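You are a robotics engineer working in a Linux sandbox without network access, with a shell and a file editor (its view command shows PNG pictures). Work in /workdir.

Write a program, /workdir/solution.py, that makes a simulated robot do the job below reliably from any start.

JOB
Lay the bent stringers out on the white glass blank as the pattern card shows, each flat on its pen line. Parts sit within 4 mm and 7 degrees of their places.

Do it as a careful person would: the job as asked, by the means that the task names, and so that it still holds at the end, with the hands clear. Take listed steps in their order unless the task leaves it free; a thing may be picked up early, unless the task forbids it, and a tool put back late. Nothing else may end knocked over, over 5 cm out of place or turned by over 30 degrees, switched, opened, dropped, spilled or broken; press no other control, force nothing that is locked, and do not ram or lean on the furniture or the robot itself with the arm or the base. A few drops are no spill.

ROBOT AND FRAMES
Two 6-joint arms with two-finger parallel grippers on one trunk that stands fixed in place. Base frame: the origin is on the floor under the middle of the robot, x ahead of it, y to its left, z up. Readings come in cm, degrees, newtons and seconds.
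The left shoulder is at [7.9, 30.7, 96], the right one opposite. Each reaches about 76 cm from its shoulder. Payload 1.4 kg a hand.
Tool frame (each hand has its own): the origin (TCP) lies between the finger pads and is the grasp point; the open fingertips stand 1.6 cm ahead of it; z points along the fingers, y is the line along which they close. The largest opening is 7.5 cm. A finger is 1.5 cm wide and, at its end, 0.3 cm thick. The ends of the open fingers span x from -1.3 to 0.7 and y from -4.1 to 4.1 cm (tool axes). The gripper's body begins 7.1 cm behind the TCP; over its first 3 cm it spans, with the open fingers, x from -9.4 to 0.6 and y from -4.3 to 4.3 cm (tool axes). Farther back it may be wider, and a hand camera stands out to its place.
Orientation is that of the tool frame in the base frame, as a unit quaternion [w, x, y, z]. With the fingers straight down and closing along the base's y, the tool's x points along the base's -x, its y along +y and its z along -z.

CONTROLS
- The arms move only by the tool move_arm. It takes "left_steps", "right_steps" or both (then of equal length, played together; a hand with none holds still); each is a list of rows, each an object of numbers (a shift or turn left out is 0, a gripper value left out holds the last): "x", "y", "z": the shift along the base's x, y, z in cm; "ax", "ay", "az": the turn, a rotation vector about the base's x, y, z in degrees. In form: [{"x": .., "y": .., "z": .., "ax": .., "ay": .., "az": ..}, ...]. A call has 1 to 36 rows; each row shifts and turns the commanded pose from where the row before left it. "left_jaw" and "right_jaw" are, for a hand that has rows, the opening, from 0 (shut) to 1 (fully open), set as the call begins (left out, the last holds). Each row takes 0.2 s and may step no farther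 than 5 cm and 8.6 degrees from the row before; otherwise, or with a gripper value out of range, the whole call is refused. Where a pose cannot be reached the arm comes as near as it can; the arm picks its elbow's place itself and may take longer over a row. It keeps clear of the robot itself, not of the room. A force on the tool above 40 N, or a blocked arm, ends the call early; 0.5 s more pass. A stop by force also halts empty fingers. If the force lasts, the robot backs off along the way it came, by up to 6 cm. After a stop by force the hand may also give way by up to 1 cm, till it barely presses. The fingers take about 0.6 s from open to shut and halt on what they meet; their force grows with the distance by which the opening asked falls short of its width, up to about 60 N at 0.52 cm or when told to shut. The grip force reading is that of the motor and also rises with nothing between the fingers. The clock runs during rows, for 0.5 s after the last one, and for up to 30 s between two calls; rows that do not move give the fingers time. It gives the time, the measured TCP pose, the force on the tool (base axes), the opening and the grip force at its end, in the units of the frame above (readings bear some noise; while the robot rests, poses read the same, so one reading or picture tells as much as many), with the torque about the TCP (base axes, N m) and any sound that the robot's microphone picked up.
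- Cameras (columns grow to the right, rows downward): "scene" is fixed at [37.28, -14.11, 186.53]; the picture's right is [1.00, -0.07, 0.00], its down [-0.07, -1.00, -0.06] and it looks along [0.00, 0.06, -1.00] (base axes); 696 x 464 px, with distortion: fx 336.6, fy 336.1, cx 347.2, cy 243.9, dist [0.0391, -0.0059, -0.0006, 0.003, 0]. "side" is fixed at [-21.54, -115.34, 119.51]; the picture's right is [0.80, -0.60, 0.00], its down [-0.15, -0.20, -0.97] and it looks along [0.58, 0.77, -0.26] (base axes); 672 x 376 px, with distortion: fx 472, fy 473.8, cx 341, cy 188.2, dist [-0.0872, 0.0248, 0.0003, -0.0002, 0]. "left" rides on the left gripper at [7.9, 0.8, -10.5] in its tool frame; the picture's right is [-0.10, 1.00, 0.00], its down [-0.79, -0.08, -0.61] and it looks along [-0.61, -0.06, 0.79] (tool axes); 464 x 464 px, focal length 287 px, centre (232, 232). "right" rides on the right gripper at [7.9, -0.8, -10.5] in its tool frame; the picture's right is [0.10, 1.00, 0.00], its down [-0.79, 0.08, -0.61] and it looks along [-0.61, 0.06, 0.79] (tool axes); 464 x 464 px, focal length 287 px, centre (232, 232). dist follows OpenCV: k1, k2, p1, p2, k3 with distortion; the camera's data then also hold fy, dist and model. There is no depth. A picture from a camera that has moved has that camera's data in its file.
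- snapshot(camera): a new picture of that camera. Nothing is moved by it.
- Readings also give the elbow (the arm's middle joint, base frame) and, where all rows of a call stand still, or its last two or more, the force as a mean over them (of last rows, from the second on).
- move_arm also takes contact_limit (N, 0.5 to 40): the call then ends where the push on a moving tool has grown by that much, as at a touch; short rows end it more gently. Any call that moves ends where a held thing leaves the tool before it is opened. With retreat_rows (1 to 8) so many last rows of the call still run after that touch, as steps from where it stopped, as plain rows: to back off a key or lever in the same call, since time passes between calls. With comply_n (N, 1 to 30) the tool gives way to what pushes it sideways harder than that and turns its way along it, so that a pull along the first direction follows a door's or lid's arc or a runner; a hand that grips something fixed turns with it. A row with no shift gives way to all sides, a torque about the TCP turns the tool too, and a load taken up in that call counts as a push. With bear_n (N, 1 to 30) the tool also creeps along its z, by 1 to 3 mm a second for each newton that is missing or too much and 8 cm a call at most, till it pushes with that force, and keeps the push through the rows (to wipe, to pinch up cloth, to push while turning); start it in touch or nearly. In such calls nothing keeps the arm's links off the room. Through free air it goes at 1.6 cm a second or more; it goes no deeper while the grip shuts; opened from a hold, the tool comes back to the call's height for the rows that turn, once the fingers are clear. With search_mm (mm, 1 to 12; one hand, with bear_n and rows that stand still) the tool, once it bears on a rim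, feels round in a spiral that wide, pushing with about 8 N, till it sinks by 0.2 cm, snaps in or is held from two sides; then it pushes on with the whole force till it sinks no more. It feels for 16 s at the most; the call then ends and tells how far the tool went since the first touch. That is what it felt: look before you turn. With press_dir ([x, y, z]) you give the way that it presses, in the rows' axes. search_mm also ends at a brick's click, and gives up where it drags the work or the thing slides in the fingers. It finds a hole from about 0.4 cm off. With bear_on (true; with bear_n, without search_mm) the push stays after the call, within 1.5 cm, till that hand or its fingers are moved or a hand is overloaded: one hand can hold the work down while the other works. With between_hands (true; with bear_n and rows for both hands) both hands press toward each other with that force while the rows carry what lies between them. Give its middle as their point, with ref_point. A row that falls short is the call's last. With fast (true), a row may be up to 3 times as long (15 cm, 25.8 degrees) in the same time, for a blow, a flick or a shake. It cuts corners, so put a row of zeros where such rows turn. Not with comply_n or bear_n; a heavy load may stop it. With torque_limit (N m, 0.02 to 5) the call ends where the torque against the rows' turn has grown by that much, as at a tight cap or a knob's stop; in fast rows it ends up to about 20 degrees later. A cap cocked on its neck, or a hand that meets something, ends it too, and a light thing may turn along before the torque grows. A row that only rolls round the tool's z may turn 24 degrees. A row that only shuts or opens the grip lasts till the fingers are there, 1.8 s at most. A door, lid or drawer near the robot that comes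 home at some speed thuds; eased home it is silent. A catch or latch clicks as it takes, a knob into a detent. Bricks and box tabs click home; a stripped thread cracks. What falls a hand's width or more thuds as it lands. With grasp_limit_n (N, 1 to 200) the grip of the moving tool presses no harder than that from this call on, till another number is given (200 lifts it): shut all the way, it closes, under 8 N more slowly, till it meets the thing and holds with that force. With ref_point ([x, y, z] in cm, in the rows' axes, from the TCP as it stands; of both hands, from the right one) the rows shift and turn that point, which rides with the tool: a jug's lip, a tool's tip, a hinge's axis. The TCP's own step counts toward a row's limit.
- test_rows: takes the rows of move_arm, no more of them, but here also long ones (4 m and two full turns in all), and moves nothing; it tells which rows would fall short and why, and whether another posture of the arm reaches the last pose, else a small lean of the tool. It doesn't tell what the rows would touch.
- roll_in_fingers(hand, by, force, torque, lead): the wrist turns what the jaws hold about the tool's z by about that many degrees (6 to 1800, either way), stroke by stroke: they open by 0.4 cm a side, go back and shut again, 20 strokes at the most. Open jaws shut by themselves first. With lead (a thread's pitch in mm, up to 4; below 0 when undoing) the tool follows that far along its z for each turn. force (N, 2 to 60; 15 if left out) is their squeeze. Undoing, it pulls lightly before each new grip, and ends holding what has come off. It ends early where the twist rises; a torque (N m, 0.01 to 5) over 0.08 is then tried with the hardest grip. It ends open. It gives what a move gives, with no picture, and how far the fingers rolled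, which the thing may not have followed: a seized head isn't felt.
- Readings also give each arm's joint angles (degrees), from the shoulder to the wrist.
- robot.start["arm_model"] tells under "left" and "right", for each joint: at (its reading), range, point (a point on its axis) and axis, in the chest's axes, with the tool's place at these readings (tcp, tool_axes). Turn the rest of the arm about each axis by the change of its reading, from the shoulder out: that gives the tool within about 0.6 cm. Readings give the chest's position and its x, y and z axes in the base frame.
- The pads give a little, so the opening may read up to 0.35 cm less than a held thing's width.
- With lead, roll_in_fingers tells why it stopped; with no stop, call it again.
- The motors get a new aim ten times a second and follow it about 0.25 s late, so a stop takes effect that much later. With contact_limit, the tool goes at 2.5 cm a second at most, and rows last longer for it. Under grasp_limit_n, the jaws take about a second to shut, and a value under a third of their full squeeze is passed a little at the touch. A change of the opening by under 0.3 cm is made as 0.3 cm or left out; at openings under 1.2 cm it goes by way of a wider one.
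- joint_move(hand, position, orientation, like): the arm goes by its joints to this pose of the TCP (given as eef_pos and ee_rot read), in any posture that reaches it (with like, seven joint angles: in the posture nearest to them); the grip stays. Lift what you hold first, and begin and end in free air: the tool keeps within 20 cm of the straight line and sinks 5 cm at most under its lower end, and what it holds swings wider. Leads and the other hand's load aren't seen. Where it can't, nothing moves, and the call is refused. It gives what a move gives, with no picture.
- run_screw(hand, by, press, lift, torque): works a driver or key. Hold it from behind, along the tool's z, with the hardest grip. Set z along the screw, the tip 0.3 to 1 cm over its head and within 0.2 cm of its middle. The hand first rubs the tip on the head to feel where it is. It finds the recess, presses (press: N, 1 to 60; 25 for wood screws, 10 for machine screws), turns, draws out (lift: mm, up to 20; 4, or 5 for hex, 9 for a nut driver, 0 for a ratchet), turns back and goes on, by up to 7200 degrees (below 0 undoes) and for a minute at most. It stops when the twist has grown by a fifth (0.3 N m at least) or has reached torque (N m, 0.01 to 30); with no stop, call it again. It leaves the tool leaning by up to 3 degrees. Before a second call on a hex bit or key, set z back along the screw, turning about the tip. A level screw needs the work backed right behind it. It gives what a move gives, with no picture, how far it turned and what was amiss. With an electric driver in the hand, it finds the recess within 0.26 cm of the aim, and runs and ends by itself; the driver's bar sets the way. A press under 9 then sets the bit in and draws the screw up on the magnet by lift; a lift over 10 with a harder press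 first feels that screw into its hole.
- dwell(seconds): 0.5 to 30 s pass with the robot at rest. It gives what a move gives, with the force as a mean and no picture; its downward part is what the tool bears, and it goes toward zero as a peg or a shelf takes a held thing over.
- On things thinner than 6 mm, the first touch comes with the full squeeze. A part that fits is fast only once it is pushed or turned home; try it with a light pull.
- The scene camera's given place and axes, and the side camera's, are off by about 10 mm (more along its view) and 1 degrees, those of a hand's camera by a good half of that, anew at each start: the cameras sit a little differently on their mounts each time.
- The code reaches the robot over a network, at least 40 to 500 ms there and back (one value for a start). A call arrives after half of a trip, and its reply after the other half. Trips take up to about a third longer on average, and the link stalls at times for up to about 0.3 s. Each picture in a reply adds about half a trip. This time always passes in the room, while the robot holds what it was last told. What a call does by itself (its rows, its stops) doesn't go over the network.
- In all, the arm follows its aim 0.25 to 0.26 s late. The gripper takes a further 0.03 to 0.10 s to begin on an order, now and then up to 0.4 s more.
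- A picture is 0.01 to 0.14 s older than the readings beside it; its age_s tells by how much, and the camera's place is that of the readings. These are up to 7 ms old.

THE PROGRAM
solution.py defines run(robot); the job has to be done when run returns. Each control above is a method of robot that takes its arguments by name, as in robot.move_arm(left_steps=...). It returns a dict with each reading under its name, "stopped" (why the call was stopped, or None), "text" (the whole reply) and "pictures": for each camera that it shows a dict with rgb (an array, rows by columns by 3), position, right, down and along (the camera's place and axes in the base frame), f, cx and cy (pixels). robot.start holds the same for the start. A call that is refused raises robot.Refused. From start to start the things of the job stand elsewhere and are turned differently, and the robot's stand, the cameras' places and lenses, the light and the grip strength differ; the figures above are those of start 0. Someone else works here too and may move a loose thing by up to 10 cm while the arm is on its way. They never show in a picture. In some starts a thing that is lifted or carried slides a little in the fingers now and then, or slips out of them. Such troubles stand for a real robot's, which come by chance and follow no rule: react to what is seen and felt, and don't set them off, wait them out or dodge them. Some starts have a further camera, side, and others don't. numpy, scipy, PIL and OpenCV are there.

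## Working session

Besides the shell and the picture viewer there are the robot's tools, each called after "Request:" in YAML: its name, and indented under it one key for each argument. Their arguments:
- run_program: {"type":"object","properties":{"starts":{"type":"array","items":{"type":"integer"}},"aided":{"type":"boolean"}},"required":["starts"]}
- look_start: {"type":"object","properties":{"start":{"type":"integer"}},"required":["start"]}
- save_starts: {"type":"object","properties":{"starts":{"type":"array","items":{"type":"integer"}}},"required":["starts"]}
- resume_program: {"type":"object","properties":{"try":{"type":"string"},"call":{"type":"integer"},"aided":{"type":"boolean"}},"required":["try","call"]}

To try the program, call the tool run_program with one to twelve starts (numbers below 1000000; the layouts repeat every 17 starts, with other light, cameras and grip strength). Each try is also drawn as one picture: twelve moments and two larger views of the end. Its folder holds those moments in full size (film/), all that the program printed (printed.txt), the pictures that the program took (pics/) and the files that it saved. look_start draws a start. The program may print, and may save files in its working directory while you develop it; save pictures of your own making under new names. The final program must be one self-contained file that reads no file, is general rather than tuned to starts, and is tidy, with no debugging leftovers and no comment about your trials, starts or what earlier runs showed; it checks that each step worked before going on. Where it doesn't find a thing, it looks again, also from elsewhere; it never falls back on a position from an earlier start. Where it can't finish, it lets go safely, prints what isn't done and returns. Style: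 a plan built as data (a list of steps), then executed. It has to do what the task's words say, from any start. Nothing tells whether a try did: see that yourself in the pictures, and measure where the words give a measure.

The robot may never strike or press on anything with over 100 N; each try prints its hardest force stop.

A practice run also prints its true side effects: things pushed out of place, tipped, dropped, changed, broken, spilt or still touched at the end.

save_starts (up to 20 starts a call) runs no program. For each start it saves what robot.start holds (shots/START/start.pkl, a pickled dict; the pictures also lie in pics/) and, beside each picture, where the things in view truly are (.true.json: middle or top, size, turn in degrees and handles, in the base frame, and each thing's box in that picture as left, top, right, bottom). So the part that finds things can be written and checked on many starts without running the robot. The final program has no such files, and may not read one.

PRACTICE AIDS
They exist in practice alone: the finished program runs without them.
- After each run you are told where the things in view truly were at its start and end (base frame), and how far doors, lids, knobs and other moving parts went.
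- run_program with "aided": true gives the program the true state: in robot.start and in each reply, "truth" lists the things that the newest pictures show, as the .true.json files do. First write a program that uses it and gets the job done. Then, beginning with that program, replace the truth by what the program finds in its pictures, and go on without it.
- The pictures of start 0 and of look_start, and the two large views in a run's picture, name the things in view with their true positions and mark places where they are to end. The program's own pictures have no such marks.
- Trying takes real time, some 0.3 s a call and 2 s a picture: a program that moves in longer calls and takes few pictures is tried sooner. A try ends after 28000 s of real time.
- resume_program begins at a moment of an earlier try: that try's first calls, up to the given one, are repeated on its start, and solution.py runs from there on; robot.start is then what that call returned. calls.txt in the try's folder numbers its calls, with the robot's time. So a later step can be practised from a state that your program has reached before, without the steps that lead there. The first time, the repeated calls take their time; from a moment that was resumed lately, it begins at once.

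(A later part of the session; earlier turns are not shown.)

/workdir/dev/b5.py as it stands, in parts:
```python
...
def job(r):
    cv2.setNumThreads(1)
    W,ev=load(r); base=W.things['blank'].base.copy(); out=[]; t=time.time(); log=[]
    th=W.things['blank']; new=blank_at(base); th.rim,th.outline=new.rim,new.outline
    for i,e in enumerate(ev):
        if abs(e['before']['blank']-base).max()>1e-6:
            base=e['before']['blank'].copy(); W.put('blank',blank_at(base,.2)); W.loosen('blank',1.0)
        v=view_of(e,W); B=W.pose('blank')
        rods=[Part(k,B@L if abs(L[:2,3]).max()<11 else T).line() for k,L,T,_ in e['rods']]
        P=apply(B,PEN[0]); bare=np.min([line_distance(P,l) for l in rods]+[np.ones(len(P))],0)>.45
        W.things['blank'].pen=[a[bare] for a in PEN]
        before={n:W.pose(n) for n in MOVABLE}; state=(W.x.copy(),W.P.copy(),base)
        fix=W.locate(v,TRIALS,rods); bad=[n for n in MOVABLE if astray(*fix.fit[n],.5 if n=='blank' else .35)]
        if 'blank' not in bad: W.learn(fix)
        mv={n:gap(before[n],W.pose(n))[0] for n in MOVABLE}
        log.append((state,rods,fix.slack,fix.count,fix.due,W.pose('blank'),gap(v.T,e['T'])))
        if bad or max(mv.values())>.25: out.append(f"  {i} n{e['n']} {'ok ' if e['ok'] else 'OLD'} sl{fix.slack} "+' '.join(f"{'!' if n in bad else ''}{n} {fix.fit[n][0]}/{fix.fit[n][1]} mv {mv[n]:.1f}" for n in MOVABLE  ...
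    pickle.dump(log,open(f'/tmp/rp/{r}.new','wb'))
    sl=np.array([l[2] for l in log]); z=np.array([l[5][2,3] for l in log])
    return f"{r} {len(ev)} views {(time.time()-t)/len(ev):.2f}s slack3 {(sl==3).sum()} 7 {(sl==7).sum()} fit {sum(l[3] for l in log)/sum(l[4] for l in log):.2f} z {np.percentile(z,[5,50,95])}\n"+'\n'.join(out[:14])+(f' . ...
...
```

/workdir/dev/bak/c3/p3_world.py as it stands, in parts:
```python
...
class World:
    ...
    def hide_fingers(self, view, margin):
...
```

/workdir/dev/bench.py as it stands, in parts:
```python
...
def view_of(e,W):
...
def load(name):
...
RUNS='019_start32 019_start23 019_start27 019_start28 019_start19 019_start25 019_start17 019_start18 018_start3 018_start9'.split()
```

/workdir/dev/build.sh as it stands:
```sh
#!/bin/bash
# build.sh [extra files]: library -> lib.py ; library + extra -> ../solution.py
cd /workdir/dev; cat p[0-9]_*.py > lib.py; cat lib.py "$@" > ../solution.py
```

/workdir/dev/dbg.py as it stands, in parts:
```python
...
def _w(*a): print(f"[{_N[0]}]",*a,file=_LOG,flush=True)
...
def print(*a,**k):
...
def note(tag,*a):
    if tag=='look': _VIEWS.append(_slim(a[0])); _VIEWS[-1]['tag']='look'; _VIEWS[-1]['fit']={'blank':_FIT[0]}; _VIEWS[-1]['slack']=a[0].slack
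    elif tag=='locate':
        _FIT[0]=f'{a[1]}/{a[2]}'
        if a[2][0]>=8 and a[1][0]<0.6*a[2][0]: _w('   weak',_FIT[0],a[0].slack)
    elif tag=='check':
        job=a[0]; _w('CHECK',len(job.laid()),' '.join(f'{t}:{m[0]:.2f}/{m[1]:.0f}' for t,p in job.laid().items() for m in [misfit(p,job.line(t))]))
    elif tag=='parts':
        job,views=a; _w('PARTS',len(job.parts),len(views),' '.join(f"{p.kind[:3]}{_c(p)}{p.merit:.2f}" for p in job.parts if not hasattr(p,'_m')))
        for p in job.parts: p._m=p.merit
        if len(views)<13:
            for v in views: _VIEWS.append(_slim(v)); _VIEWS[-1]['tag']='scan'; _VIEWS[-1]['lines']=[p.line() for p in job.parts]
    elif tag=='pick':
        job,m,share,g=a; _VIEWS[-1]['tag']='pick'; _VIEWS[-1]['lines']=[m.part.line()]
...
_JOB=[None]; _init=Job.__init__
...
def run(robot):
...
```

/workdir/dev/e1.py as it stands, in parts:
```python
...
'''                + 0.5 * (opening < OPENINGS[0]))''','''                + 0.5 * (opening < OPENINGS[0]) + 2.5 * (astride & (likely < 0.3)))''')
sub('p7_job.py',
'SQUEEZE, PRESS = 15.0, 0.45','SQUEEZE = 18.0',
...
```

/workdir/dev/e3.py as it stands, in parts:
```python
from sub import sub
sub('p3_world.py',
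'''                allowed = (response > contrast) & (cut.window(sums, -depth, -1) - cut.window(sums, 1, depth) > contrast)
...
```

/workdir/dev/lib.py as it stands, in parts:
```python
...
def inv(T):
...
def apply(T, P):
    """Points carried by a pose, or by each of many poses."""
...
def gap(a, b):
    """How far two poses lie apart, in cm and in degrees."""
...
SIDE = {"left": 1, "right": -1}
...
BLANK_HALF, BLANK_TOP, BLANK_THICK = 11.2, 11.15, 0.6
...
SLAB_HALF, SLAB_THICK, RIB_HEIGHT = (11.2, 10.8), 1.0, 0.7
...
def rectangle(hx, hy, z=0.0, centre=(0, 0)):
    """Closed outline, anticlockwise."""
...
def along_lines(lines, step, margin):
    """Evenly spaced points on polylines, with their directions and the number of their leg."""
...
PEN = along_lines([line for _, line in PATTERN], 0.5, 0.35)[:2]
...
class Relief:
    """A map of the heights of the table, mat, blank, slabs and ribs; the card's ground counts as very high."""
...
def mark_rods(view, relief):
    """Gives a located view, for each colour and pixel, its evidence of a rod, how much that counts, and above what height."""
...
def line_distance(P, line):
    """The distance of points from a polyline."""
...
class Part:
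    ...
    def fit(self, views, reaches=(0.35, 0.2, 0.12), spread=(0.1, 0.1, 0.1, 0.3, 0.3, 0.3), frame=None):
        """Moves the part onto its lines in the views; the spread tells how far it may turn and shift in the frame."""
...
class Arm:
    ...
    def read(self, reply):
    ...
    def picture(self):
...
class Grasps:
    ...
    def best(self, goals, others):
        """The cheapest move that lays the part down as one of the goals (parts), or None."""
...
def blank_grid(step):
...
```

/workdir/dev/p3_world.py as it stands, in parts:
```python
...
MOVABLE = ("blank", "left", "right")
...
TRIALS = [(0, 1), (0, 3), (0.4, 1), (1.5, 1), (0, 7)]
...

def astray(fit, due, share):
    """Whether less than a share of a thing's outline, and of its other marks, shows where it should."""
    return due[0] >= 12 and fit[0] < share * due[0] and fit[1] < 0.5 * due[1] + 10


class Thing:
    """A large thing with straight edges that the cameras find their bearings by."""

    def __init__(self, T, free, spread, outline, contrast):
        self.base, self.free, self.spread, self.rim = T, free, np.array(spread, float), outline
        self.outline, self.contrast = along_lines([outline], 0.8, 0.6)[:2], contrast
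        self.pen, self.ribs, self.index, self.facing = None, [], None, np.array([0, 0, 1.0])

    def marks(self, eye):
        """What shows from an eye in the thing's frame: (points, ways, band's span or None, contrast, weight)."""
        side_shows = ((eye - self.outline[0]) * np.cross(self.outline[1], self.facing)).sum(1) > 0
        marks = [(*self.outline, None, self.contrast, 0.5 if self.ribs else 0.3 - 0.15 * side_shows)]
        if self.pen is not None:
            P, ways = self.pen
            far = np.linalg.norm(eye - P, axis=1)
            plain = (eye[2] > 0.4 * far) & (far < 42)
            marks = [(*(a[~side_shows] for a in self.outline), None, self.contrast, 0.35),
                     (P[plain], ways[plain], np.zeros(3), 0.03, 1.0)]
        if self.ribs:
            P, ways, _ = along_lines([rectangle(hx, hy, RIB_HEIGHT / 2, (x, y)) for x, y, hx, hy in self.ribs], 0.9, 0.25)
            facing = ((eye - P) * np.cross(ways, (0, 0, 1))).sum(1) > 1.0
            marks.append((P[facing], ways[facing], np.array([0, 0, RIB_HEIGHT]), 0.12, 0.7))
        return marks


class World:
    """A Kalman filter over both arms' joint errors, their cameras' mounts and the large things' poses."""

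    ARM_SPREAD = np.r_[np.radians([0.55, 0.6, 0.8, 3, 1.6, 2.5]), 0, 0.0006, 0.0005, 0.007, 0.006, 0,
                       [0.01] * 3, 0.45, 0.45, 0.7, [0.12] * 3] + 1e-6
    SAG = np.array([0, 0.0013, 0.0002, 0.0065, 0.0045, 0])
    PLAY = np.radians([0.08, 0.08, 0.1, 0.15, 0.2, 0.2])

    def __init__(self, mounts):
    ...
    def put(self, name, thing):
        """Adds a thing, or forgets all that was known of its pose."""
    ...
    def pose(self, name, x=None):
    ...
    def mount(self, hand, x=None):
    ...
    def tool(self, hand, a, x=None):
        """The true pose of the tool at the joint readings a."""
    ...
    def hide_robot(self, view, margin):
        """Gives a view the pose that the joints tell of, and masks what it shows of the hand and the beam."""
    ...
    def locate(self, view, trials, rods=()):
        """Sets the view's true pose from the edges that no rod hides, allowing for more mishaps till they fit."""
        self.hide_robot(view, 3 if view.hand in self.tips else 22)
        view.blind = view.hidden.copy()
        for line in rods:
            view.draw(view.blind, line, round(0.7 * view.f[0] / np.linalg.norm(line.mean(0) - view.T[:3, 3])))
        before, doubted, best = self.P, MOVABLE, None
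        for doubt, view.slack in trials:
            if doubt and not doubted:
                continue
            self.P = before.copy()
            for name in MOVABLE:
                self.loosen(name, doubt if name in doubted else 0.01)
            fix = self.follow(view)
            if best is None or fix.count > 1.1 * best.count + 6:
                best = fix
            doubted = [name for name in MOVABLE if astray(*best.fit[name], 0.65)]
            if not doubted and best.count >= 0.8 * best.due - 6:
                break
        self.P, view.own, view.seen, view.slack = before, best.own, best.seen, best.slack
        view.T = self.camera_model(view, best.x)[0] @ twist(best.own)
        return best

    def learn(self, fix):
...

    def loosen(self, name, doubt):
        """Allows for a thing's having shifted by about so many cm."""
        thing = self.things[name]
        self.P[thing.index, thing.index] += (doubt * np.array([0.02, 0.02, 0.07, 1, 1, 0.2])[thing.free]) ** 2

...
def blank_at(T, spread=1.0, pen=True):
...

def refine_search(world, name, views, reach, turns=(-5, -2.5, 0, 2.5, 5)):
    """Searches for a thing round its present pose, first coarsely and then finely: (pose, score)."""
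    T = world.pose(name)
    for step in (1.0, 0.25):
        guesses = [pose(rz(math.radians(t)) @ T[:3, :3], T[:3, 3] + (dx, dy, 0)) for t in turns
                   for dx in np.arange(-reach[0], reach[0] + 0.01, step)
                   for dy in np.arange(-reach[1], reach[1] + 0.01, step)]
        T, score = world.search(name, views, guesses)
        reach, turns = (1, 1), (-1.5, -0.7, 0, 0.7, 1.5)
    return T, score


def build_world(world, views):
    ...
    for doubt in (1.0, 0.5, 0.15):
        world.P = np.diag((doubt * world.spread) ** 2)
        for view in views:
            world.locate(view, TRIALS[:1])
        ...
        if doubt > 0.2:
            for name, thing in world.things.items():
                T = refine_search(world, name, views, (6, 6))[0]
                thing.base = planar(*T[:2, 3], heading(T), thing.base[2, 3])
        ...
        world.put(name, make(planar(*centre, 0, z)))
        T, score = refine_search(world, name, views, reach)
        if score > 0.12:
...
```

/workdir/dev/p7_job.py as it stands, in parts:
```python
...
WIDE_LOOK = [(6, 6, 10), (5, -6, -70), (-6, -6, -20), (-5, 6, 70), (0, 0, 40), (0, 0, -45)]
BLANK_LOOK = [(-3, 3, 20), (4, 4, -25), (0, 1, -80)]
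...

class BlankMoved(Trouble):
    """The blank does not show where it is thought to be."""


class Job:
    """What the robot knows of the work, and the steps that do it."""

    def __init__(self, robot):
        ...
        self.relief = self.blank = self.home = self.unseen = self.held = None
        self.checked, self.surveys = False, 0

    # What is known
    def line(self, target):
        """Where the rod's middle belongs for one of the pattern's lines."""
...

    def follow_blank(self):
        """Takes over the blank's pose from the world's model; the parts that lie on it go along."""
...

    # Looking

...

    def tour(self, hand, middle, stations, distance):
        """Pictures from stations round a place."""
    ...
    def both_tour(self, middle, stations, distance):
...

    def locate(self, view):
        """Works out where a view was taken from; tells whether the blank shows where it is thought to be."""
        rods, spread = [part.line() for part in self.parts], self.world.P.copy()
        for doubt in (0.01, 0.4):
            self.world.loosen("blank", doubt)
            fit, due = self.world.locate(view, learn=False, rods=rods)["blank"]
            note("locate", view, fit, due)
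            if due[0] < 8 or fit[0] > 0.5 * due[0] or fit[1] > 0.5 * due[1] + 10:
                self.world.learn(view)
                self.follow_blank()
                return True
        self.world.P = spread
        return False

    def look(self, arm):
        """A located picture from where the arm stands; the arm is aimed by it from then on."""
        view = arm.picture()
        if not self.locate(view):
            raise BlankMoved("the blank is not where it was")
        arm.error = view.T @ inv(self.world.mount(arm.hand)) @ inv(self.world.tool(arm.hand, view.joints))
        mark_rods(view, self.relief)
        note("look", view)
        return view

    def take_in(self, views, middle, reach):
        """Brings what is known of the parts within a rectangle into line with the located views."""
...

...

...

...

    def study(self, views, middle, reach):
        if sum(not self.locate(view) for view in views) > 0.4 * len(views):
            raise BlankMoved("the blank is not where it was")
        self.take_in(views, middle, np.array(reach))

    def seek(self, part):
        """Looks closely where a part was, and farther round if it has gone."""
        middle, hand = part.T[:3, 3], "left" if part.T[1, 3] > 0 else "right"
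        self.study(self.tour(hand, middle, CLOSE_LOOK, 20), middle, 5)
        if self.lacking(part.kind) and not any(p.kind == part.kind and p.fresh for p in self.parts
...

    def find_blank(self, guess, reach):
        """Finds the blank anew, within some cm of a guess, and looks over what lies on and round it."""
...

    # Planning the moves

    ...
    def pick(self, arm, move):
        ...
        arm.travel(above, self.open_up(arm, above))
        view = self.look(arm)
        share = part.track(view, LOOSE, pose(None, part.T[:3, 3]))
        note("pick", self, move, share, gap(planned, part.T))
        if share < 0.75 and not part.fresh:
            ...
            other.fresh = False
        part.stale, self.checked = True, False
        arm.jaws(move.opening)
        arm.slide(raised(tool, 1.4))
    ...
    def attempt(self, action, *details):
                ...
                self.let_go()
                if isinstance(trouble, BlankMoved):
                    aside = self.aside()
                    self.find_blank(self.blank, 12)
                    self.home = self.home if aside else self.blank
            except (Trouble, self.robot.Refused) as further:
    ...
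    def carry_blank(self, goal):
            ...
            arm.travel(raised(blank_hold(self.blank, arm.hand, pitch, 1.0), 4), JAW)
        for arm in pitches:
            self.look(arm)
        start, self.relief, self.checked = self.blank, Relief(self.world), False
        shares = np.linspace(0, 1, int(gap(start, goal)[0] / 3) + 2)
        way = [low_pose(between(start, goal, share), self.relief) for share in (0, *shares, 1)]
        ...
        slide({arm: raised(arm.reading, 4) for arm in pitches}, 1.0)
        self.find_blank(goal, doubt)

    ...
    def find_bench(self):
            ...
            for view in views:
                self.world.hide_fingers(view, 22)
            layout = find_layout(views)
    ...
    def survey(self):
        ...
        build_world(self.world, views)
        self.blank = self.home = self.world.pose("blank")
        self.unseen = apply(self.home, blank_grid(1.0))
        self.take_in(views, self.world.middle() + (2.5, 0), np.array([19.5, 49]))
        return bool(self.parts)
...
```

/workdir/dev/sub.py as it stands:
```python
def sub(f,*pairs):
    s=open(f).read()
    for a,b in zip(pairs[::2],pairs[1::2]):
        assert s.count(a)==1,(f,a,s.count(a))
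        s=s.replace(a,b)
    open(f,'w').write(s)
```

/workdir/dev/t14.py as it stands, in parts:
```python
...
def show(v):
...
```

View /tmp/a.png

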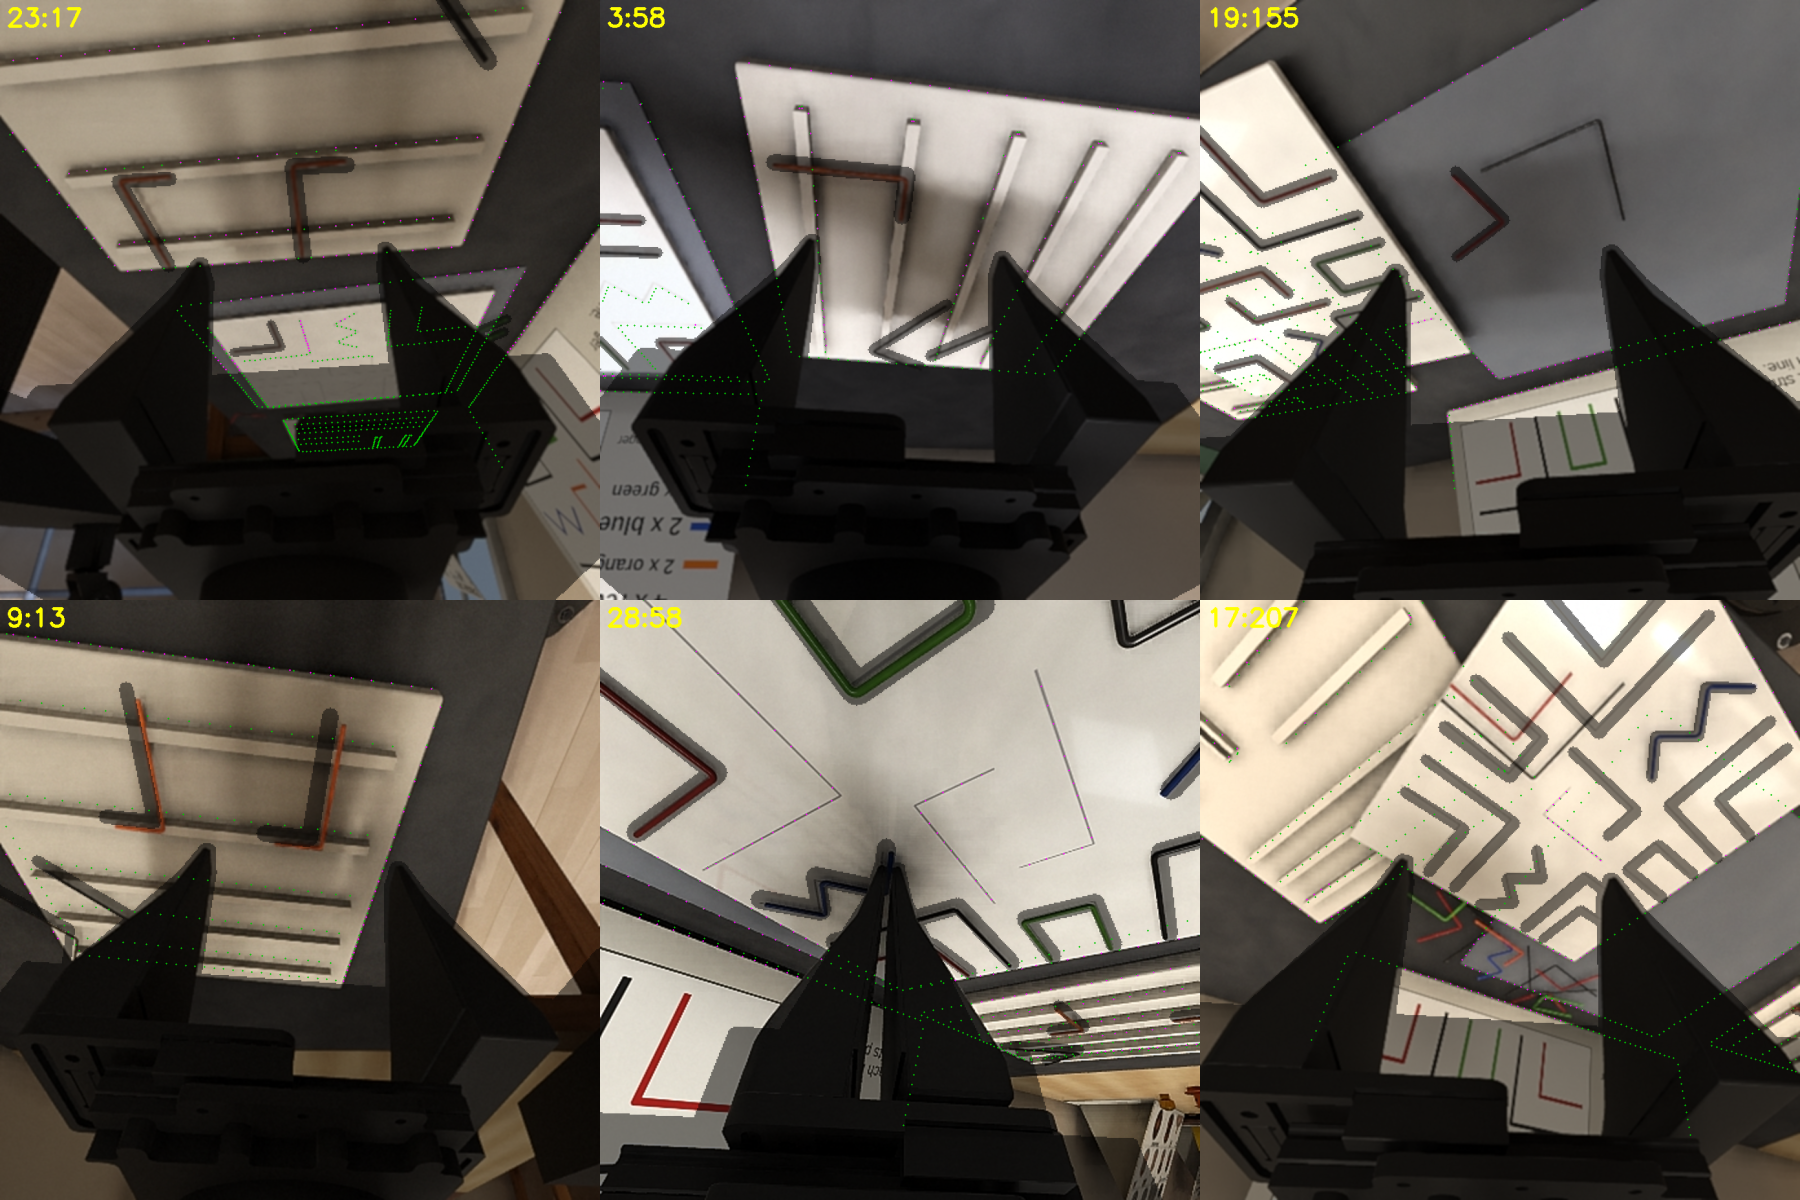

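```bash
cd /workdir/dev; cat > e4.py <<'E'
from sub import sub
sub('p3_world.py',
'''        marks = [(*self.outline, None, self.contrast, 0.5 if self.ribs else 0.3 - 0.15 * side_shows)]
        if self.pen is not None:
''','''        marks = [(*self.outline, None, self.contrast, 0.3 - 0.15 * side_shows)]
        if self.pen is not None or self.ribs:
            marks = [(*(a[~side_shows] for a in self.outline), None, self.contrast, 0.5 if self.ribs else 0.35)]
        if self.pen is not None:
''',
'''            marks = [(*(a[~side_shows] for a in self.outline), None, self.contrast, 0.35),
                     (P[plain], ways[plain], np.zeros(3), 0.03, 1.0)]
''','''            marks.append((P[plain], ways[plain], np.zeros(3), 0.03, 1.0))
''')
E
cp /tmp/b7.pkl /tmp/b7_old.pkl; python e4.py && ./build.sh dbg.py; export OMP_NUM_THREADS=1 OPENBLAS_NUM_THREADS=1; cat > b9.py <<'E'
from bench import *
def job(run):
    cv2.setNumThreads(1); W,ev=load(run); L=pickle.load(open(f'/tmp/rp/{run}.new','rb')); out=[]
    O={(r[1],r[2]):r for r in pickle.load(open('/tmp/b7_old.pkl','rb')) if r[0]==run[-2:] and r[3]==0}
    for i in range(len(ev)):
        n=max(MOVABLE,key=lambda n:O[i,n][6]+O[i,n][7])
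        if n=='blank': continue
        (x,P0,base),rods,*_=L[i]; W.x,W.P=x.copy(),P0.copy()
        th=W.things['blank']; new=blank_at(base); th.rim,th.outline,th.base=new.rim,new.outline,base
        v=view_of(ev[i],W); fix=W.locate(v,TRIALS,rods)
        out.append((run[-2:],i,*O[i,n][4:8],*fix.fit[n][0],*fix.fit[n][1],fix.slack,gap(v.T,ev[i]['T'])[0]))
    return out
if __name__=='__main__':
    with Pool(2) as p: R=sum(p.map(job,RUNS,1),[])
    A=np.array([r[2:] for r in R],float); print(len(A),'old',A[:,:2].sum(0)/A[:,2:4].sum(0),'new',A[:,4:6].sum(0)/A[:,6:8].sum(0),np.percentile(A[:,9],[50,90,99]))
    for r,a in zip(R,A):
        if abs(a[1]-a[5])>12 or a[4:6].sum()<.55*a[6:8].sum(): print(r[:2],a)
E
python b9.py
```

```text
878 old [0.93 0.83] new [0.94 0.83] [0.03 0.11 1.15]
('27', 27) [58.   37.   72.   71.   54.   68.   54.   72.    3.    0.08]
('27', 45) [41.   38.   54.   69.   22.   58.   35.   68.    7.    0.07]
('27', 102) [ 45.    69.    47.   106.    22.    23.    22.   107.     1.     0.05]
('27', 130) [40.    6.   42.   18.    0.    8.    1.   16.    1.    0.04]
('28', 56) [16.   28.   32.   52.    0.   29.   15.   52.    1.    0.01]
('28', 57) [17.   28.   31.   49.    0.   26.   13.   49.    1.    0.01]
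('28', 58) [16.   16.   31.   51.    6.   13.   14.   51.    1.    0.02]
('28', 59) [17.   19.   32.   52.    0.   19.   15.   52.    1.    0.01]
('25', 73) [42.   13.   45.   45.   27.    8.   28.   45.    1.    0.03]
('25', 74) [39.   29.   40.   39.   24.    1.   26.   39.    1.    0.06]
('25', 75) [38.   26.   39.   39.   24.    7.   26.   39.    1.    0.05]
('17', 28) [21.   26.   55.   59.   21.   30.   38.   60.    3.    0.06]
('17', 45) [27.   24.   50.   54.    4.   22.   21.   55.    1.    0.01]
('17', 46) [35.   10.   53.   44.    4.   17.   21.   45.    1.    0.12]
('17', 47) [26.    7.   42.   33.    3.    8.   18.   32.    1.    0.09]
('17', 57) [52.   79.   52.   87.   40.   62.   51.   88.    1.    0.64]
('17', 60) [52.   56.   52.   91.   32.   82.   33.   89.    1.    1.17]
('17', 195) [16.   15.   21.   65.   16.   23.   16.   64.    3.    0.09]
('17', 201) [18.   16.   21.   65.   17.   26.   17.   64.    3.    0.09]
('17', 207) [16.    9.   21.   65.   16.   19.   17.   65.    1.    0.09]
('17', 251) [34.   15.   45.   60.   28.   14.   34.   59.    1.    0.07]
('17', 252) [30.   15.   42.   51.   25.   15.   31.   51.    1.    0.07]
('17', 254) [21.   29.   21.   31.    9.    7.    9.   31.    1.    0.06]
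('17', 273) [10.    0.   14.    2.    0.    0.    0.    2.    3.    0.13]
('17', 278) [30.   14.   37.   45.   13.   13.   18.   45.    3.    0.11]
('17', 279) [27.    5.   37.   48.    9.    7.   18.   48.    7.    0.13]
('17', 280) [42.   30.   43.   85.    3.   30.    3.   85.    1.    0.05]
('17', 288) [15.   22.   32.   45.   15.   22.   32.   45.    1.    0.05]
('17', 289) [19.   24.   33.   46.   19.   24.   33.   46.    1.    0.04]
('17', 290) [17.   25.   32.   46.   17.   25.   32.   46.    1.    0.04]
('17', 304) [14.   15.   15.   31.    4.   13.    6.   31.    3.    0.13]
('17', 305) [17.   35.   41.   62.   12.   35.   36.   62.    1.    0.06]
('18', 67) [21.   40.   43.   67.    8.   40.   30.   67.    1.    0.02]
('18', 68) [18.   41.   40.   70.    5.   34.   27.   70.    1.    0.02]
('18', 76) [37.   41.   38.   41.   12.   17.   12.   42.    1.    0.05]
('18', 142) [28.    7.   33.   32.   28.    7.   33.   32.    3.    0.31]
('18', 198) [44.   20.   45.   49.   15.   19.   15.   49.    1.    0.01]
('t3', 68) [14.   11.   18.   35.    5.   33.    5.   35.    3.    0.06]
('t3', 69) [16.   22.   20.   35.    6.   35.    6.   35.    3.    0.06]
('t3', 70) [20.    4.   25.   31.    0.   22.    4.   30.    3.    0.14]
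('t9', 13) [48.    0.   56.   71.   26.   55.   35.   68.    3.    0.24]
('t9', 22) [59.    0.   78.   75.   52.   54.   53.   78.    3.    0.48]
('t9', 31) [34.   17.   41.   63.   24.   41.   25.   63.    1.    0.05]
('t9', 60) [29.   24.   29.   44.   11.   14.   11.   45.    1.    0.07]
('t9', 65) [27.   18.   27.   43.   11.   17.   11.   44.    1.    0.05]
('t9', 84) [31.   32.   43.   58.    0.   32.   11.   58.    1.    0.02]
```

```bash
cd /workdir/dev; python b6.py 25:74 27:102 17:254 18:76 18:142 17:45
```

```text
25:74 1 {'left': '[0 0]/[0 0]', 'blank': '[29 22]/[29 22]', 'right': '[24  1]/[26 39]', 'mat': '[18  0]/[34  0]', 'card': '[0 0]/[14  0]'} [ 24.74 -14.82  86.39]
27:102 3 {'left': '[0 0]/[0 0]', 'blank': '[39 29]/[41 49]', 'right': '[21 59]/[ 23 105]', 'mat': '[9 0]/[47  0]', 'card': '[9 0]/[30  0]'} [38.31  3.32 88.42]
17:254 1 {'left': '[0 0]/[0 0]', 'blank': '[ 0 25]/[ 0 25]', 'right': '[9 7]/[ 9 31]', 'mat': '[0 0]/[9 0]', 'card': '[15  0]/[19  0]'} [ 56.68 -25.4   90.41]
18:76 1 {'left': '[3 0]/[3 0]', 'blank': '[59 18]/[59 19]', 'right': '[12 17]/[12 42]', 'mat': '[48  0]/[48  0]', 'card': '[30  0]/[34  0]'} [30.8  -0.98 94.56]
18:142 3 {'left': '[0 0]/[0 0]', 'blank': '[0 4]/[0 6]', 'right': '[28  7]/[33 32]', 'mat': '[0 0]/[0 0]', 'card': '[3 0]/[4 0]'} [ 52.57 -41.37  95.26]
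17:45 1 {'left': '[0 0]/[0 0]', 'blank': '[29 67]/[31 72]', 'right': '[ 4 22]/[21 54]', 'mat': '[9 0]/[15  0]', 'card': '[0 0]/[0 0]'} [45.44 -2.14 81.81]
```

View /tmp/a.png

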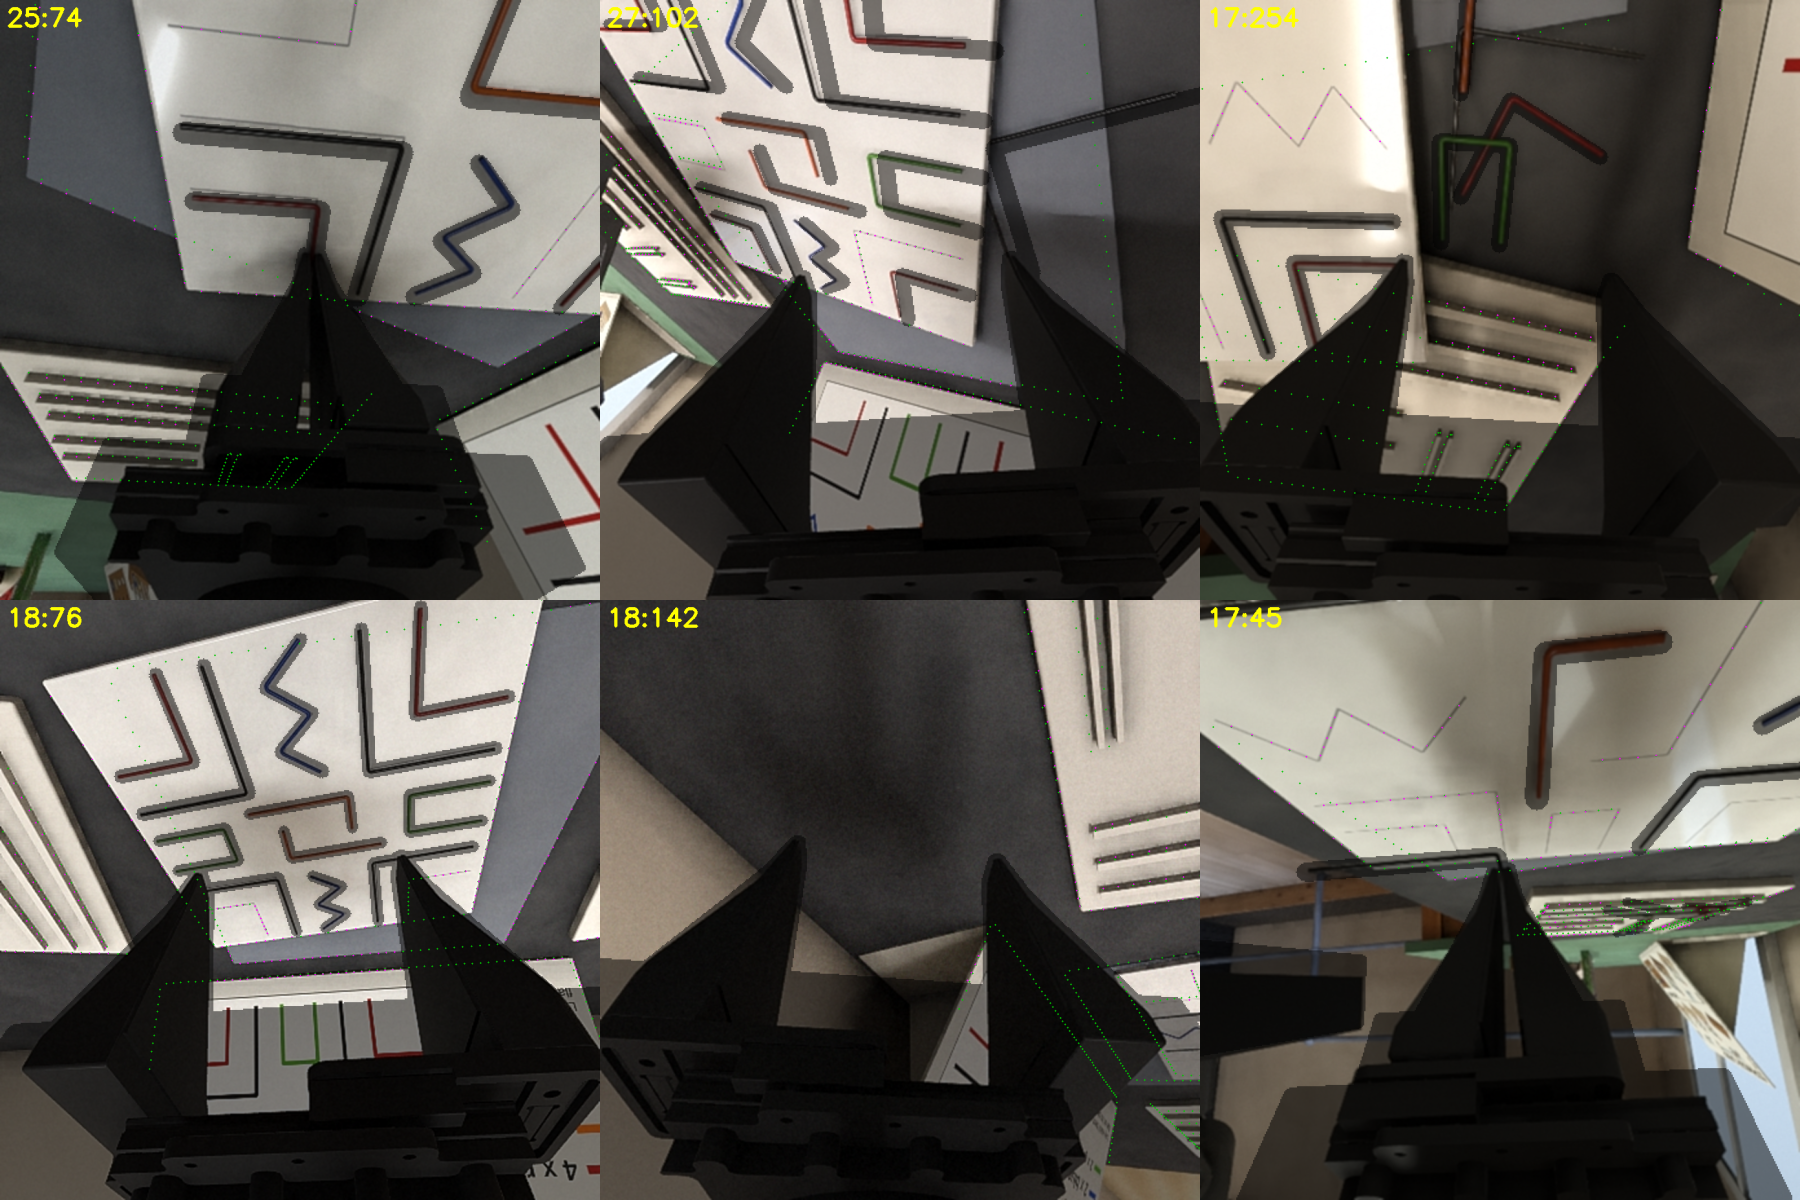

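```bash
cd /workdir/dev; cat > e5.py <<'E'
from sub import sub
s=open('p3_world.py').read()
a=s.index('class Thing:'); b=s.index('class World:')
s=s[:a]+'''class Thing:
    """A large thing with straight edges that the cameras find their bearings by."""

    def __init__(self, T, free, spread, outline, contrast):
        self.base, self.free, self.spread, self.rim = T, free, np.array(spread, float), outline
        self.outline, self.contrast = along_lines([outline], 0.8, 0.6)[:2], contrast
        self.pen, self.ribs, self.index, self.facing = None, [], None, np.array([0, 0, 1.0])

    def marks(self, eye):
        """What shows from an eye in the thing's frame: (points, ways, band's span or None, contrast, weight)."""
        def plain(P, steepness):
            far = np.linalg.norm(eye - P, axis=1)
            return (eye[2] > steepness * far) & (far < 42)

        def faces_eye(P, ways):
            return ((eye - P) * np.cross(ways, self.facing)).sum(1)

        side_shows = faces_eye(*self.outline) > 0
        sharp = [a[~side_shows] for a in self.outline]
        if self.pen is not None:
            some = plain(self.pen[0], 0.4)
            return [(*sharp, None, self.contrast, 0.35), (*(a[some] for a in self.pen), np.zeros(3), 0.03, 1.0)]
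        if self.ribs:
            outlines = [rectangle(hx, hy, RIB_HEIGHT / 2, (x, y)) for x, y, hx, hy in self.ribs]
            P, ways, _ = along_lines(outlines, 0.9, 0.25)
            some = (faces_eye(P, ways) > 1.0) & plain(P, 0.42)
            return [(*sharp, None, self.contrast, 0.5), (P[some], ways[some], np.array([0, 0, RIB_HEIGHT]), 0.12, 0.7)]
        return [(*self.outline, None, self.contrast, 0.3 - 0.15 * side_shows)]


'''+s[b:]
open('p3_world.py','w').write(s)
sub('p3_world.py',
'''def astray(fit, due, share):
    """Whether less than a share of a thing's outline, and of its other marks, shows where it should."""
    return due[0] >= 12 and fit[0] < share * due[0] and fit[1] < 0.5 * due[1] + 10
''','''def astray(fit, due, least=30, share=0.55):
    """Whether at least so many points of a thing's outline and marks should show, and less than a share does."""
    return due.sum() >= least and fit.sum() < share * due.sum()
''',
'astray(*best.fit[name], 0.65)]','astray(*best.fit[name], 12, 0.7)]',
'''    def loosen(self, name, doubt):''','''    def move(self, name, T):
        """Takes it that a thing now lies near the pose T."""
        thing = self.things[name]
        thing.base, thing.spread = T, 0.2 * thing.spread
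        self.put(name, thing)
        self.loosen(name, 1.0)

    def loosen(self, name, doubt):''',
'''def refine_search(world, name, views, reach, turns=(-5, -2.5, 0, 2.5, 5)):
    """Searches for a thing round its present pose, first coarsely and then finely: (pose, score)."""
    T = world.pose(name)
''','''def refine_search(world, name, views, T, reach, turns=(-5, -2.5, 0, 2.5, 5)):
    """Searches for a thing round the pose T, first coarsely and then finely: (pose, score)."""
''',
'refine_search(world, name, views, (6, 6))','refine_search(world, name, views, world.pose(name), (6, 6))',
'refine_search(world, name, views, reach)','refine_search(world, name, views, world.pose(name), reach)')
s=open('p7_job.py').read()
def swap(a,b,new):
    global s
    i=s.index(a); j=s.index(b,i); s=s[:i]+new+s[j:]
swap('class BlankMoved','class Job','''class Moved(Trouble):
    """The blank or a slab does not show where it is thought to be."""

    def __init__(self, name):
        super().__init__(f"the {name if name == 'blank' else name + ' slab'} is not where it was")
        self.name = name


''')
swap('    def follow_blank','    # Looking','''    def carrier(self, part):
        """The name of the blank or slab that a part wholly lies on, or None."""
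        for name, T in self.poses.items():
            P = apply(inv(T), part.line())
            if abs(P[:, :2]).max() < BLANK_HALF and P[:, 2].max() > -0.35:
                return name
        return None

    def follow_things(self):
        """Takes over the blank's and slabs' poses from the world's model; the parts that lie on them go along."""
        now = {name: self.world.pose(name) for name in MOVABLE}
        for part, name in zip(self.parts, map(self.carrier, self.parts)):
            if name:
                part.T = now[name] @ inv(self.poses[name]) @ part.T
        self.poses, self.blank = now, now["blank"]

''')
swap('    def locate(self, view):','    def take_in','''    def locate(self, view):
        """Works out where a view was taken from, and follows small shifts of things; gives how their edges fit."""
        rods, P = [part.line() for part in self.parts], apply(self.blank, PEN[0])
        bare = np.all([line_distance(P, line) > 0.45 for line in rods] + [np.ones(len(P))], 0)
        self.world.things["blank"].pen = [a[bare] for a in PEN]
        fix = self.world.locate(view, TRIALS, rods)
        note("locate", view, fix)
        if not any(astray(*fix.fit[name], 60, 0.5) for name in MOVABLE):
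            self.world.learn(fix)
            self.follow_things()
        return fix.fit

    def look(self, arm, at_blank=False):
        """A located picture from where the arm stands; the arm is aimed by it from then on."""
        view = arm.picture()
        fit, due = self.locate(view)["blank"]
        if at_blank and astray(fit, due):
            raise Moved("blank")
        arm.error = view.T @ inv(self.world.mount(arm.hand)) @ inv(self.world.tool(arm.hand, view.joints))
        self.relief = Relief(self.world)
        mark_rods(view, self.relief)
        note("look", view)
        return view

''')
swap('    def study(self','    def seek','''    def study(self, views, middle, reach):
        """Makes sure that the blank and the slabs lie where they did, and takes in what the views show."""
        fits = [self.locate(view) for view in views]
        for name in MOVABLE:
            if fits and name not in self.just_sought and astray(*np.sum([fit[name] for fit in fits], 0), 100):
                raise Moved(name)
        self.take_in(views, middle, np.array(reach))

''')
swap('    def find_blank','    # Planning the moves','''    def find(self, name, guess, reach):
        """Finds the blank or a slab anew, within some cm of a guess, and looks over what lies on and round it."""
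        middle = guess[:3, 3]
        views = self.tour(name, middle, WIDE_LOOK, 27) if name in SIDE else self.both_tour(middle, BLANK_LOOK, 27)
        for view in views:
            self.world.hide_robot(view, 3)
        T, score = refine_search(self.world, name, views, guess, (reach, reach), np.linspace(-3, 3, 15) * reach)
        note("find", name, T[:3, 3], score)
        if score > 0.45:
            self.world.move(name, T)
            self.follow_things()
        elif name == "blank":
            raise Moved(name)
        for view in views + views:
            self.locate(view)
        self.just_sought.add(name)
        self.study(views, self.poses[name][:3, 3], 14)

''')
open('p7_job.py','w').write(s)
sub('p7_job.py',
'''        self.checked, self.surveys = False, 0
''','''        self.poses, self.just_sought, self.checked, self.surveys = {}, set(), False, 0
''',
'''        part.stale, self.checked = True, False
''','''        part.stale, self.checked, self.just_sought = True, False, set()
''',
'''            view = self.look(arm)
            part.T = arm.tool() @ grip
''','''            view = self.look(arm, goal.target is not None)
            part.T = arm.tool() @ grip
''',
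'''                if isinstance(trouble, BlankMoved):
                    aside = self.aside()
                    self.find_blank(self.blank, 12)
''','''                if isinstance(trouble, Moved):
                    aside = self.aside()
                    self.find(trouble.name, self.poses[trouble.name], 12)
''',
'''        for arm in pitches:
            self.look(arm)
        start, self.relief, self.checked = self.blank, Relief(self.world), False
''','''        for arm in pitches:
            self.look(arm, at_blank=True)
        start, self.checked = self.blank, False
''',
'self.find_blank(goal, doubt)','self.find("blank", goal, doubt)',
'self.world.hide_fingers(view, 22)','self.world.hide_robot(view, 22)',
'''        self.blank = self.home = self.world.pose("blank")
        self.unseen = apply(self.home, blank_grid(1.0))
''','''        self.follow_things()
        self.home, self.unseen = self.blank, apply(self.blank, blank_grid(1.0))
''')
sub('dbg.py','''        _FIT[0]=f'{a[1]}/{a[2]}'
        if a[2][0]>=8 and a[1][0]<0.6*a[2][0]: _w('   weak',_FIT[0],a[0].slack)
''','''        f=a[1].fit; _FIT[0]=f"{f['blank'][0]}/{f['blank'][1]}"
        for n in MOVABLE:
            mv=gap(_JOB[0].world.pose(n),_JOB[0].world.pose(n,a[1].x))[0]
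            if astray(*f[n],40,.6) or mv>.3: _w(f'   weak {n} {f[n][0]}/{f[n][1]} slack {a[0].slack} mv {mv:.1f}')
''')
sub('b5.py',"bad=[n for n in MOVABLE if astray(*fix.fit[n],.5 if n=='blank' else .35)]","bad=[n for n in MOVABLE if astray(*fix.fit[n],30 if n=='blank' else 60,.55)]",
"if 'blank' not in bad: W.learn(fix)","if not any(astray(*fix.fit[n],60,.5) for n in MOVABLE): W.learn(fix)")
E
python e5.py && ./build.sh dbg.py; grep -n "hide_fingers\|BlankMoved\|follow_blank\|find_blank" p[0-9]_*.py; export OMP_NUM_THREADS=1 OPENBLAS_NUM_THREADS=1; python b5.py
```

```text
019_start32 168 views 0.13s slack3 7 7 0 fit 0.97 z [74.9  74.91 74.93]
  12 n172 ok  sl1 blank [ 65 200]/[ 65 201] mv 0.3
  33 n203 ok  sl1 blank [ 65 199]/[ 65 200] mv 0.3
  74 n337 ok  sl1 blank [ 62 110]/[ 62 110] mv 0.3
019_start23 180 views 0.16s slack3 14 7 2 fit 0.91 z [74.87 74.88 74.88]
  17 n151 OLD sl1 !blank [14 14]/[14 59] mv 0.0
  36 n167 ok  sl1 !blank [14 15]/[14 58] mv 0.0
019_start27 243 views 0.19s slack3 13 7 2 fit 0.90 z [74.89 75.04 76.42]
  77 n415 ok  sl1 blank [39 55]/[40 64] mv 1.5
  80 n426 ok  sl1 blank [32 66]/[32 66] mv 0.6
  82 n446 ok  sl1 blank [46 65]/[46 66] mv 0.6
  102 n510 ok  sl1 blank [42 43]/[42 49] mv 0.7
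  104 n521 ok  sl1 blank [40 41]/[41 49] mv 0.7
  106 n531 ok  sl1 blank [40 39]/[41 49] mv 0.7
  108 n552 ok  sl1 right [6 5]/[10 40] mv 0.4
  109 n552 ok  sl1 right [11 20]/[17 34] mv 0.5
  110 n552 ok  sl1 !right [19 17]/[45 36] mv 0.0
  111 n552 ok  sl1 right [ 0 23]/[ 0 47] mv 0.3
  118 n568 ok  sl1 !right [ 0 13]/[36 54] mv 0.0
  119 n568 ok  sl1 right [32 20]/[32 21] mv 2.6
  137 n627 ok  sl1 blank [25 42]/[25 42] mv 0.4
  174 n723 ok  sl1 blank [64  0]/[64  0] mv 0.4
019_start28 111 views 0.17s slack3 1 7 1 fit 0.89 z [74.88 74.88 74.89]
  59 n364 ok  sl1 left [18  0]/[26  0] mv 2.8
  60 n369 ok  sl1 left [20  0]/[20  8] mv 2.2
  61 n372 ok  sl1 left [32 49]/[35 55] mv 0.5
  99 n526 ok  sl1 right [10  9]/[10 15] mv 0.3
019_start19 253 views 0.18s slack3 11 7 3 fit 0.91 z [74.9  74.99 76.46]
  124 n569 ok  sl1 left [48  0]/[48  0] mv 1.5
  125 n574 ok  sl1 left [43  0]/[48  0] mv 1.1
  126 n576 ok  sl1 left [43  0]/[44  0] mv 0.5
  131 n618 ok  sl1 blank [36 25]/[36 30] mv 0.5
  151 n635 ok  sl1 left [25 55]/[25 55] mv 3.4
  155 n635 ok  sl1 !blank [7 6]/[ 7 23] mv 0.0
  208 n757 ok  sl1 blank [67  0]/[67  0] mv 0.3
  211 n757 ok  sl1 right [ 0 36]/[ 0 40] mv 0.4
019_start25 233 views 0.13s slack3 3 7 1 fit 0.91 z [75.13 75.15 75.17]

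019_start17 373 views 0.23s slack3 11 7 5 fit 0.89 z [74.84 74.87 75.9 ]
  27 n219 ok  sl1 left [39  0]/[39  0] mv 1.8
  29 n229 ok  sl1 left [62  0]/[63  0] mv 0.3
  55 n351 ok  sl1 right [34 27]/[41 51] mv 0.3
  56 n360 ok  sl1 right [36 64]/[36 71] mv 0.3
  176 n647 ok  sl1 left [ 6 48]/[ 6 48] mv 1.6
  195 n678 ok  sl1 !right [16 19]/[17 65] mv 0.0
  201 n678 ok  sl3 !right [17 22]/[17 65] mv 0.0
  207 n678 ok  sl1 !right [14 13]/[18 66] mv 0.0
  228 n765 ok  sl1 blank [ 42 164]/[ 43 168] mv 0.3
  229 n765 ok  sl1 !right [17 17]/[21 44] mv 0.0
  235 n765 ok  sl1 !right [18 17]/[21 44] mv 0.0
  251 n798 ok  sl1 right [29 17]/[33 17] mv 0.3
  265 n855 ok  sl1 right [12 23]/[12 23] mv 0.3
  304 n1033 ok  sl7 !blank [18  0]/[36  0] mv 0.0 ... 16
019_start18 207 views 0.18s slack3 13 7 5 fit 0.92 z [74.96 74.97 74.99]
  99 n506 ok  sl1 right [23 41]/[27 50] mv 0.3
  101 n506 ok  sl1 right [19 19]/[19 28] mv 0.3
  108 n518 ok  sl1 blank [36 29]/[36 29] mv 1.1
  111 n528 ok  sl1 blank [40 24]/[40 25] mv 0.5
  142 n608 ok  sl1 right [ 9 30]/[ 9 38] mv 1.1
  143 n608 ok  sl1 right [6 0]/[12 14] mv 0.5
  144 n608 ok  sl1 right [62 95]/[84 97] mv 0.3
018_start3 102 views 0.17s slack3 3 7 1 fit 0.91 z [74.85 74.85 74.86]
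  58 n315 ok  sl1 !blank [0 6]/[ 2 35] mv 0.0
018_start9 279 views 0.18s slack3 23 7 5 fit 0.90 z [74.97 75.1  76.55]
  84 n474 ok  sl1 !right [ 0 32]/[11 58] mv 0.0
  122 n534 ok  sl1 blank [22 48]/[30 48] mv 0.6
  132 n534 ok  sl1 blank [33 53]/[33 53] mv 0.3
  155 n601 ok  sl1 blank [25  6]/[28  6] mv 0.4
  161 n601 ok  sl1 blank [27  6]/[27  6] mv 0.3
  164 n601 ok  sl1 blank [28 16]/[28 16] mv 0.3
  167 n601 ok  sl1 blank [24  6]/[27  6] mv 0.4
  170 n601 ok  sl1 blank [29 16]/[29 16] mv 0.3
  183 n651 ok  sl1 blank [30  0]/[33  0] mv 0.3
  189 n651 ok  sl1 blank [30  0]/[33  0] mv 0.3
  195 n651 ok  sl1 blank [30  0]/[33  0] mv 0.3
  245 n890 ok  sl1 blank [68  0]/[68  0] mv 0.3
```

```bash
cd /workdir/dev; cat > e6.py <<'E'
from sub import sub
sub('p3_world.py',
'''        sharp = [a[~side_shows] for a in self.outline]
''','''        sharp = [a[~side_shows & (not self.ribs or plain(self.outline[0], 0.33))] for a in self.outline]
''',
'astray(*best.fit[name], 12, 0.7)]','astray(*best.fit[name], 50 if name in SIDE else 20, 0.7)]')
E
python e6.py && ./build.sh dbg.py;  export OMP_NUM_THREADS=1 OPENBLAS_NUM_THREADS=1; python b5.py | grep -v " blank.*mv 0\.[0-9]$"
```

```text
019_start32 168 views 0.11s slack3 7 7 1 fit 0.97 z [74.9  74.91 74.93]
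019_start23 180 views 0.14s slack3 8 7 1 fit 0.91 z [74.87 74.88 74.89]
  17 n151 OLD sl1 !blank [13 16]/[13 59] mv 0.0
  36 n167 ok  sl1 !blank [14 15]/[14 58] mv 0.0
019_start27 243 views 0.15s slack3 7 7 2 fit 0.90 z [74.87 75.03 76.42]
  77 n415 ok  sl1 blank [40 55]/[41 64] mv 1.5
  118 n568 ok  sl1 !right [4 0]/[12 66] mv 0.0
  119 n568 ok  sl1 right [31 20]/[31 21] mv 1.9
019_start28 111 views 0.14s slack3 2 7 1 fit 0.89 z [74.88 74.88 74.89]

019_start19 253 views 0.16s slack3 19 7 3 fit 0.90 z [74.9  74.99 76.46]
  155 n635 ok  sl1 !blank [7 6]/[ 7 23] mv 0.0
019_start25 233 views 0.12s slack3 2 7 4 fit 0.91 z [75.13 75.15 75.17]

019_start17 373 views 0.14s slack3 15 7 4 fit 0.90 z [74.84 74.86 75.94]
  55 n351 ok  sl1 right [36 29]/[41 51] mv 0.3
  56 n360 ok  sl1 right [36 64]/[36 71] mv 0.3
  195 n678 ok  sl3 !right [17 24]/[17 64] mv 0.0
  201 n678 ok  sl3 !right [17 24]/[17 64] mv 0.0
  207 n678 ok  sl1 !right [18 18]/[18 64] mv 0.0
  229 n765 ok  sl1 !right [14 16]/[21 44] mv 0.0
019_start18 207 views 0.13s slack3 19 7 5 fit 0.92 z [74.96 74.97 75.01]
  99 n506 ok  sl1 right [23 40]/[27 50] mv 0.3
  108 n518 ok  sl1 blank [36 31]/[36 31] mv 1.1
  142 n608 ok  sl1 right [ 9 30]/[ 9 38] mv 1.0
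  182 n738 ok  sl1 right [ 7 60]/[ 8 61] mv 0.8
  189 n738 ok  sl1 right [10 48]/[27 48] mv 0.9
018_start3 102 views 0.13s slack3 2 7 0 fit 0.91 z [74.86 74.86 74.86]
  58 n315 ok  sl1 !blank [0 7]/[ 2 35] mv 0.0
018_start9 279 views 0.14s slack3 22 7 3 fit 0.90 z [74.97 75.1  76.56]
  84 n474 ok  sl1 !right [ 0 32]/[11 58] mv 0.0
```

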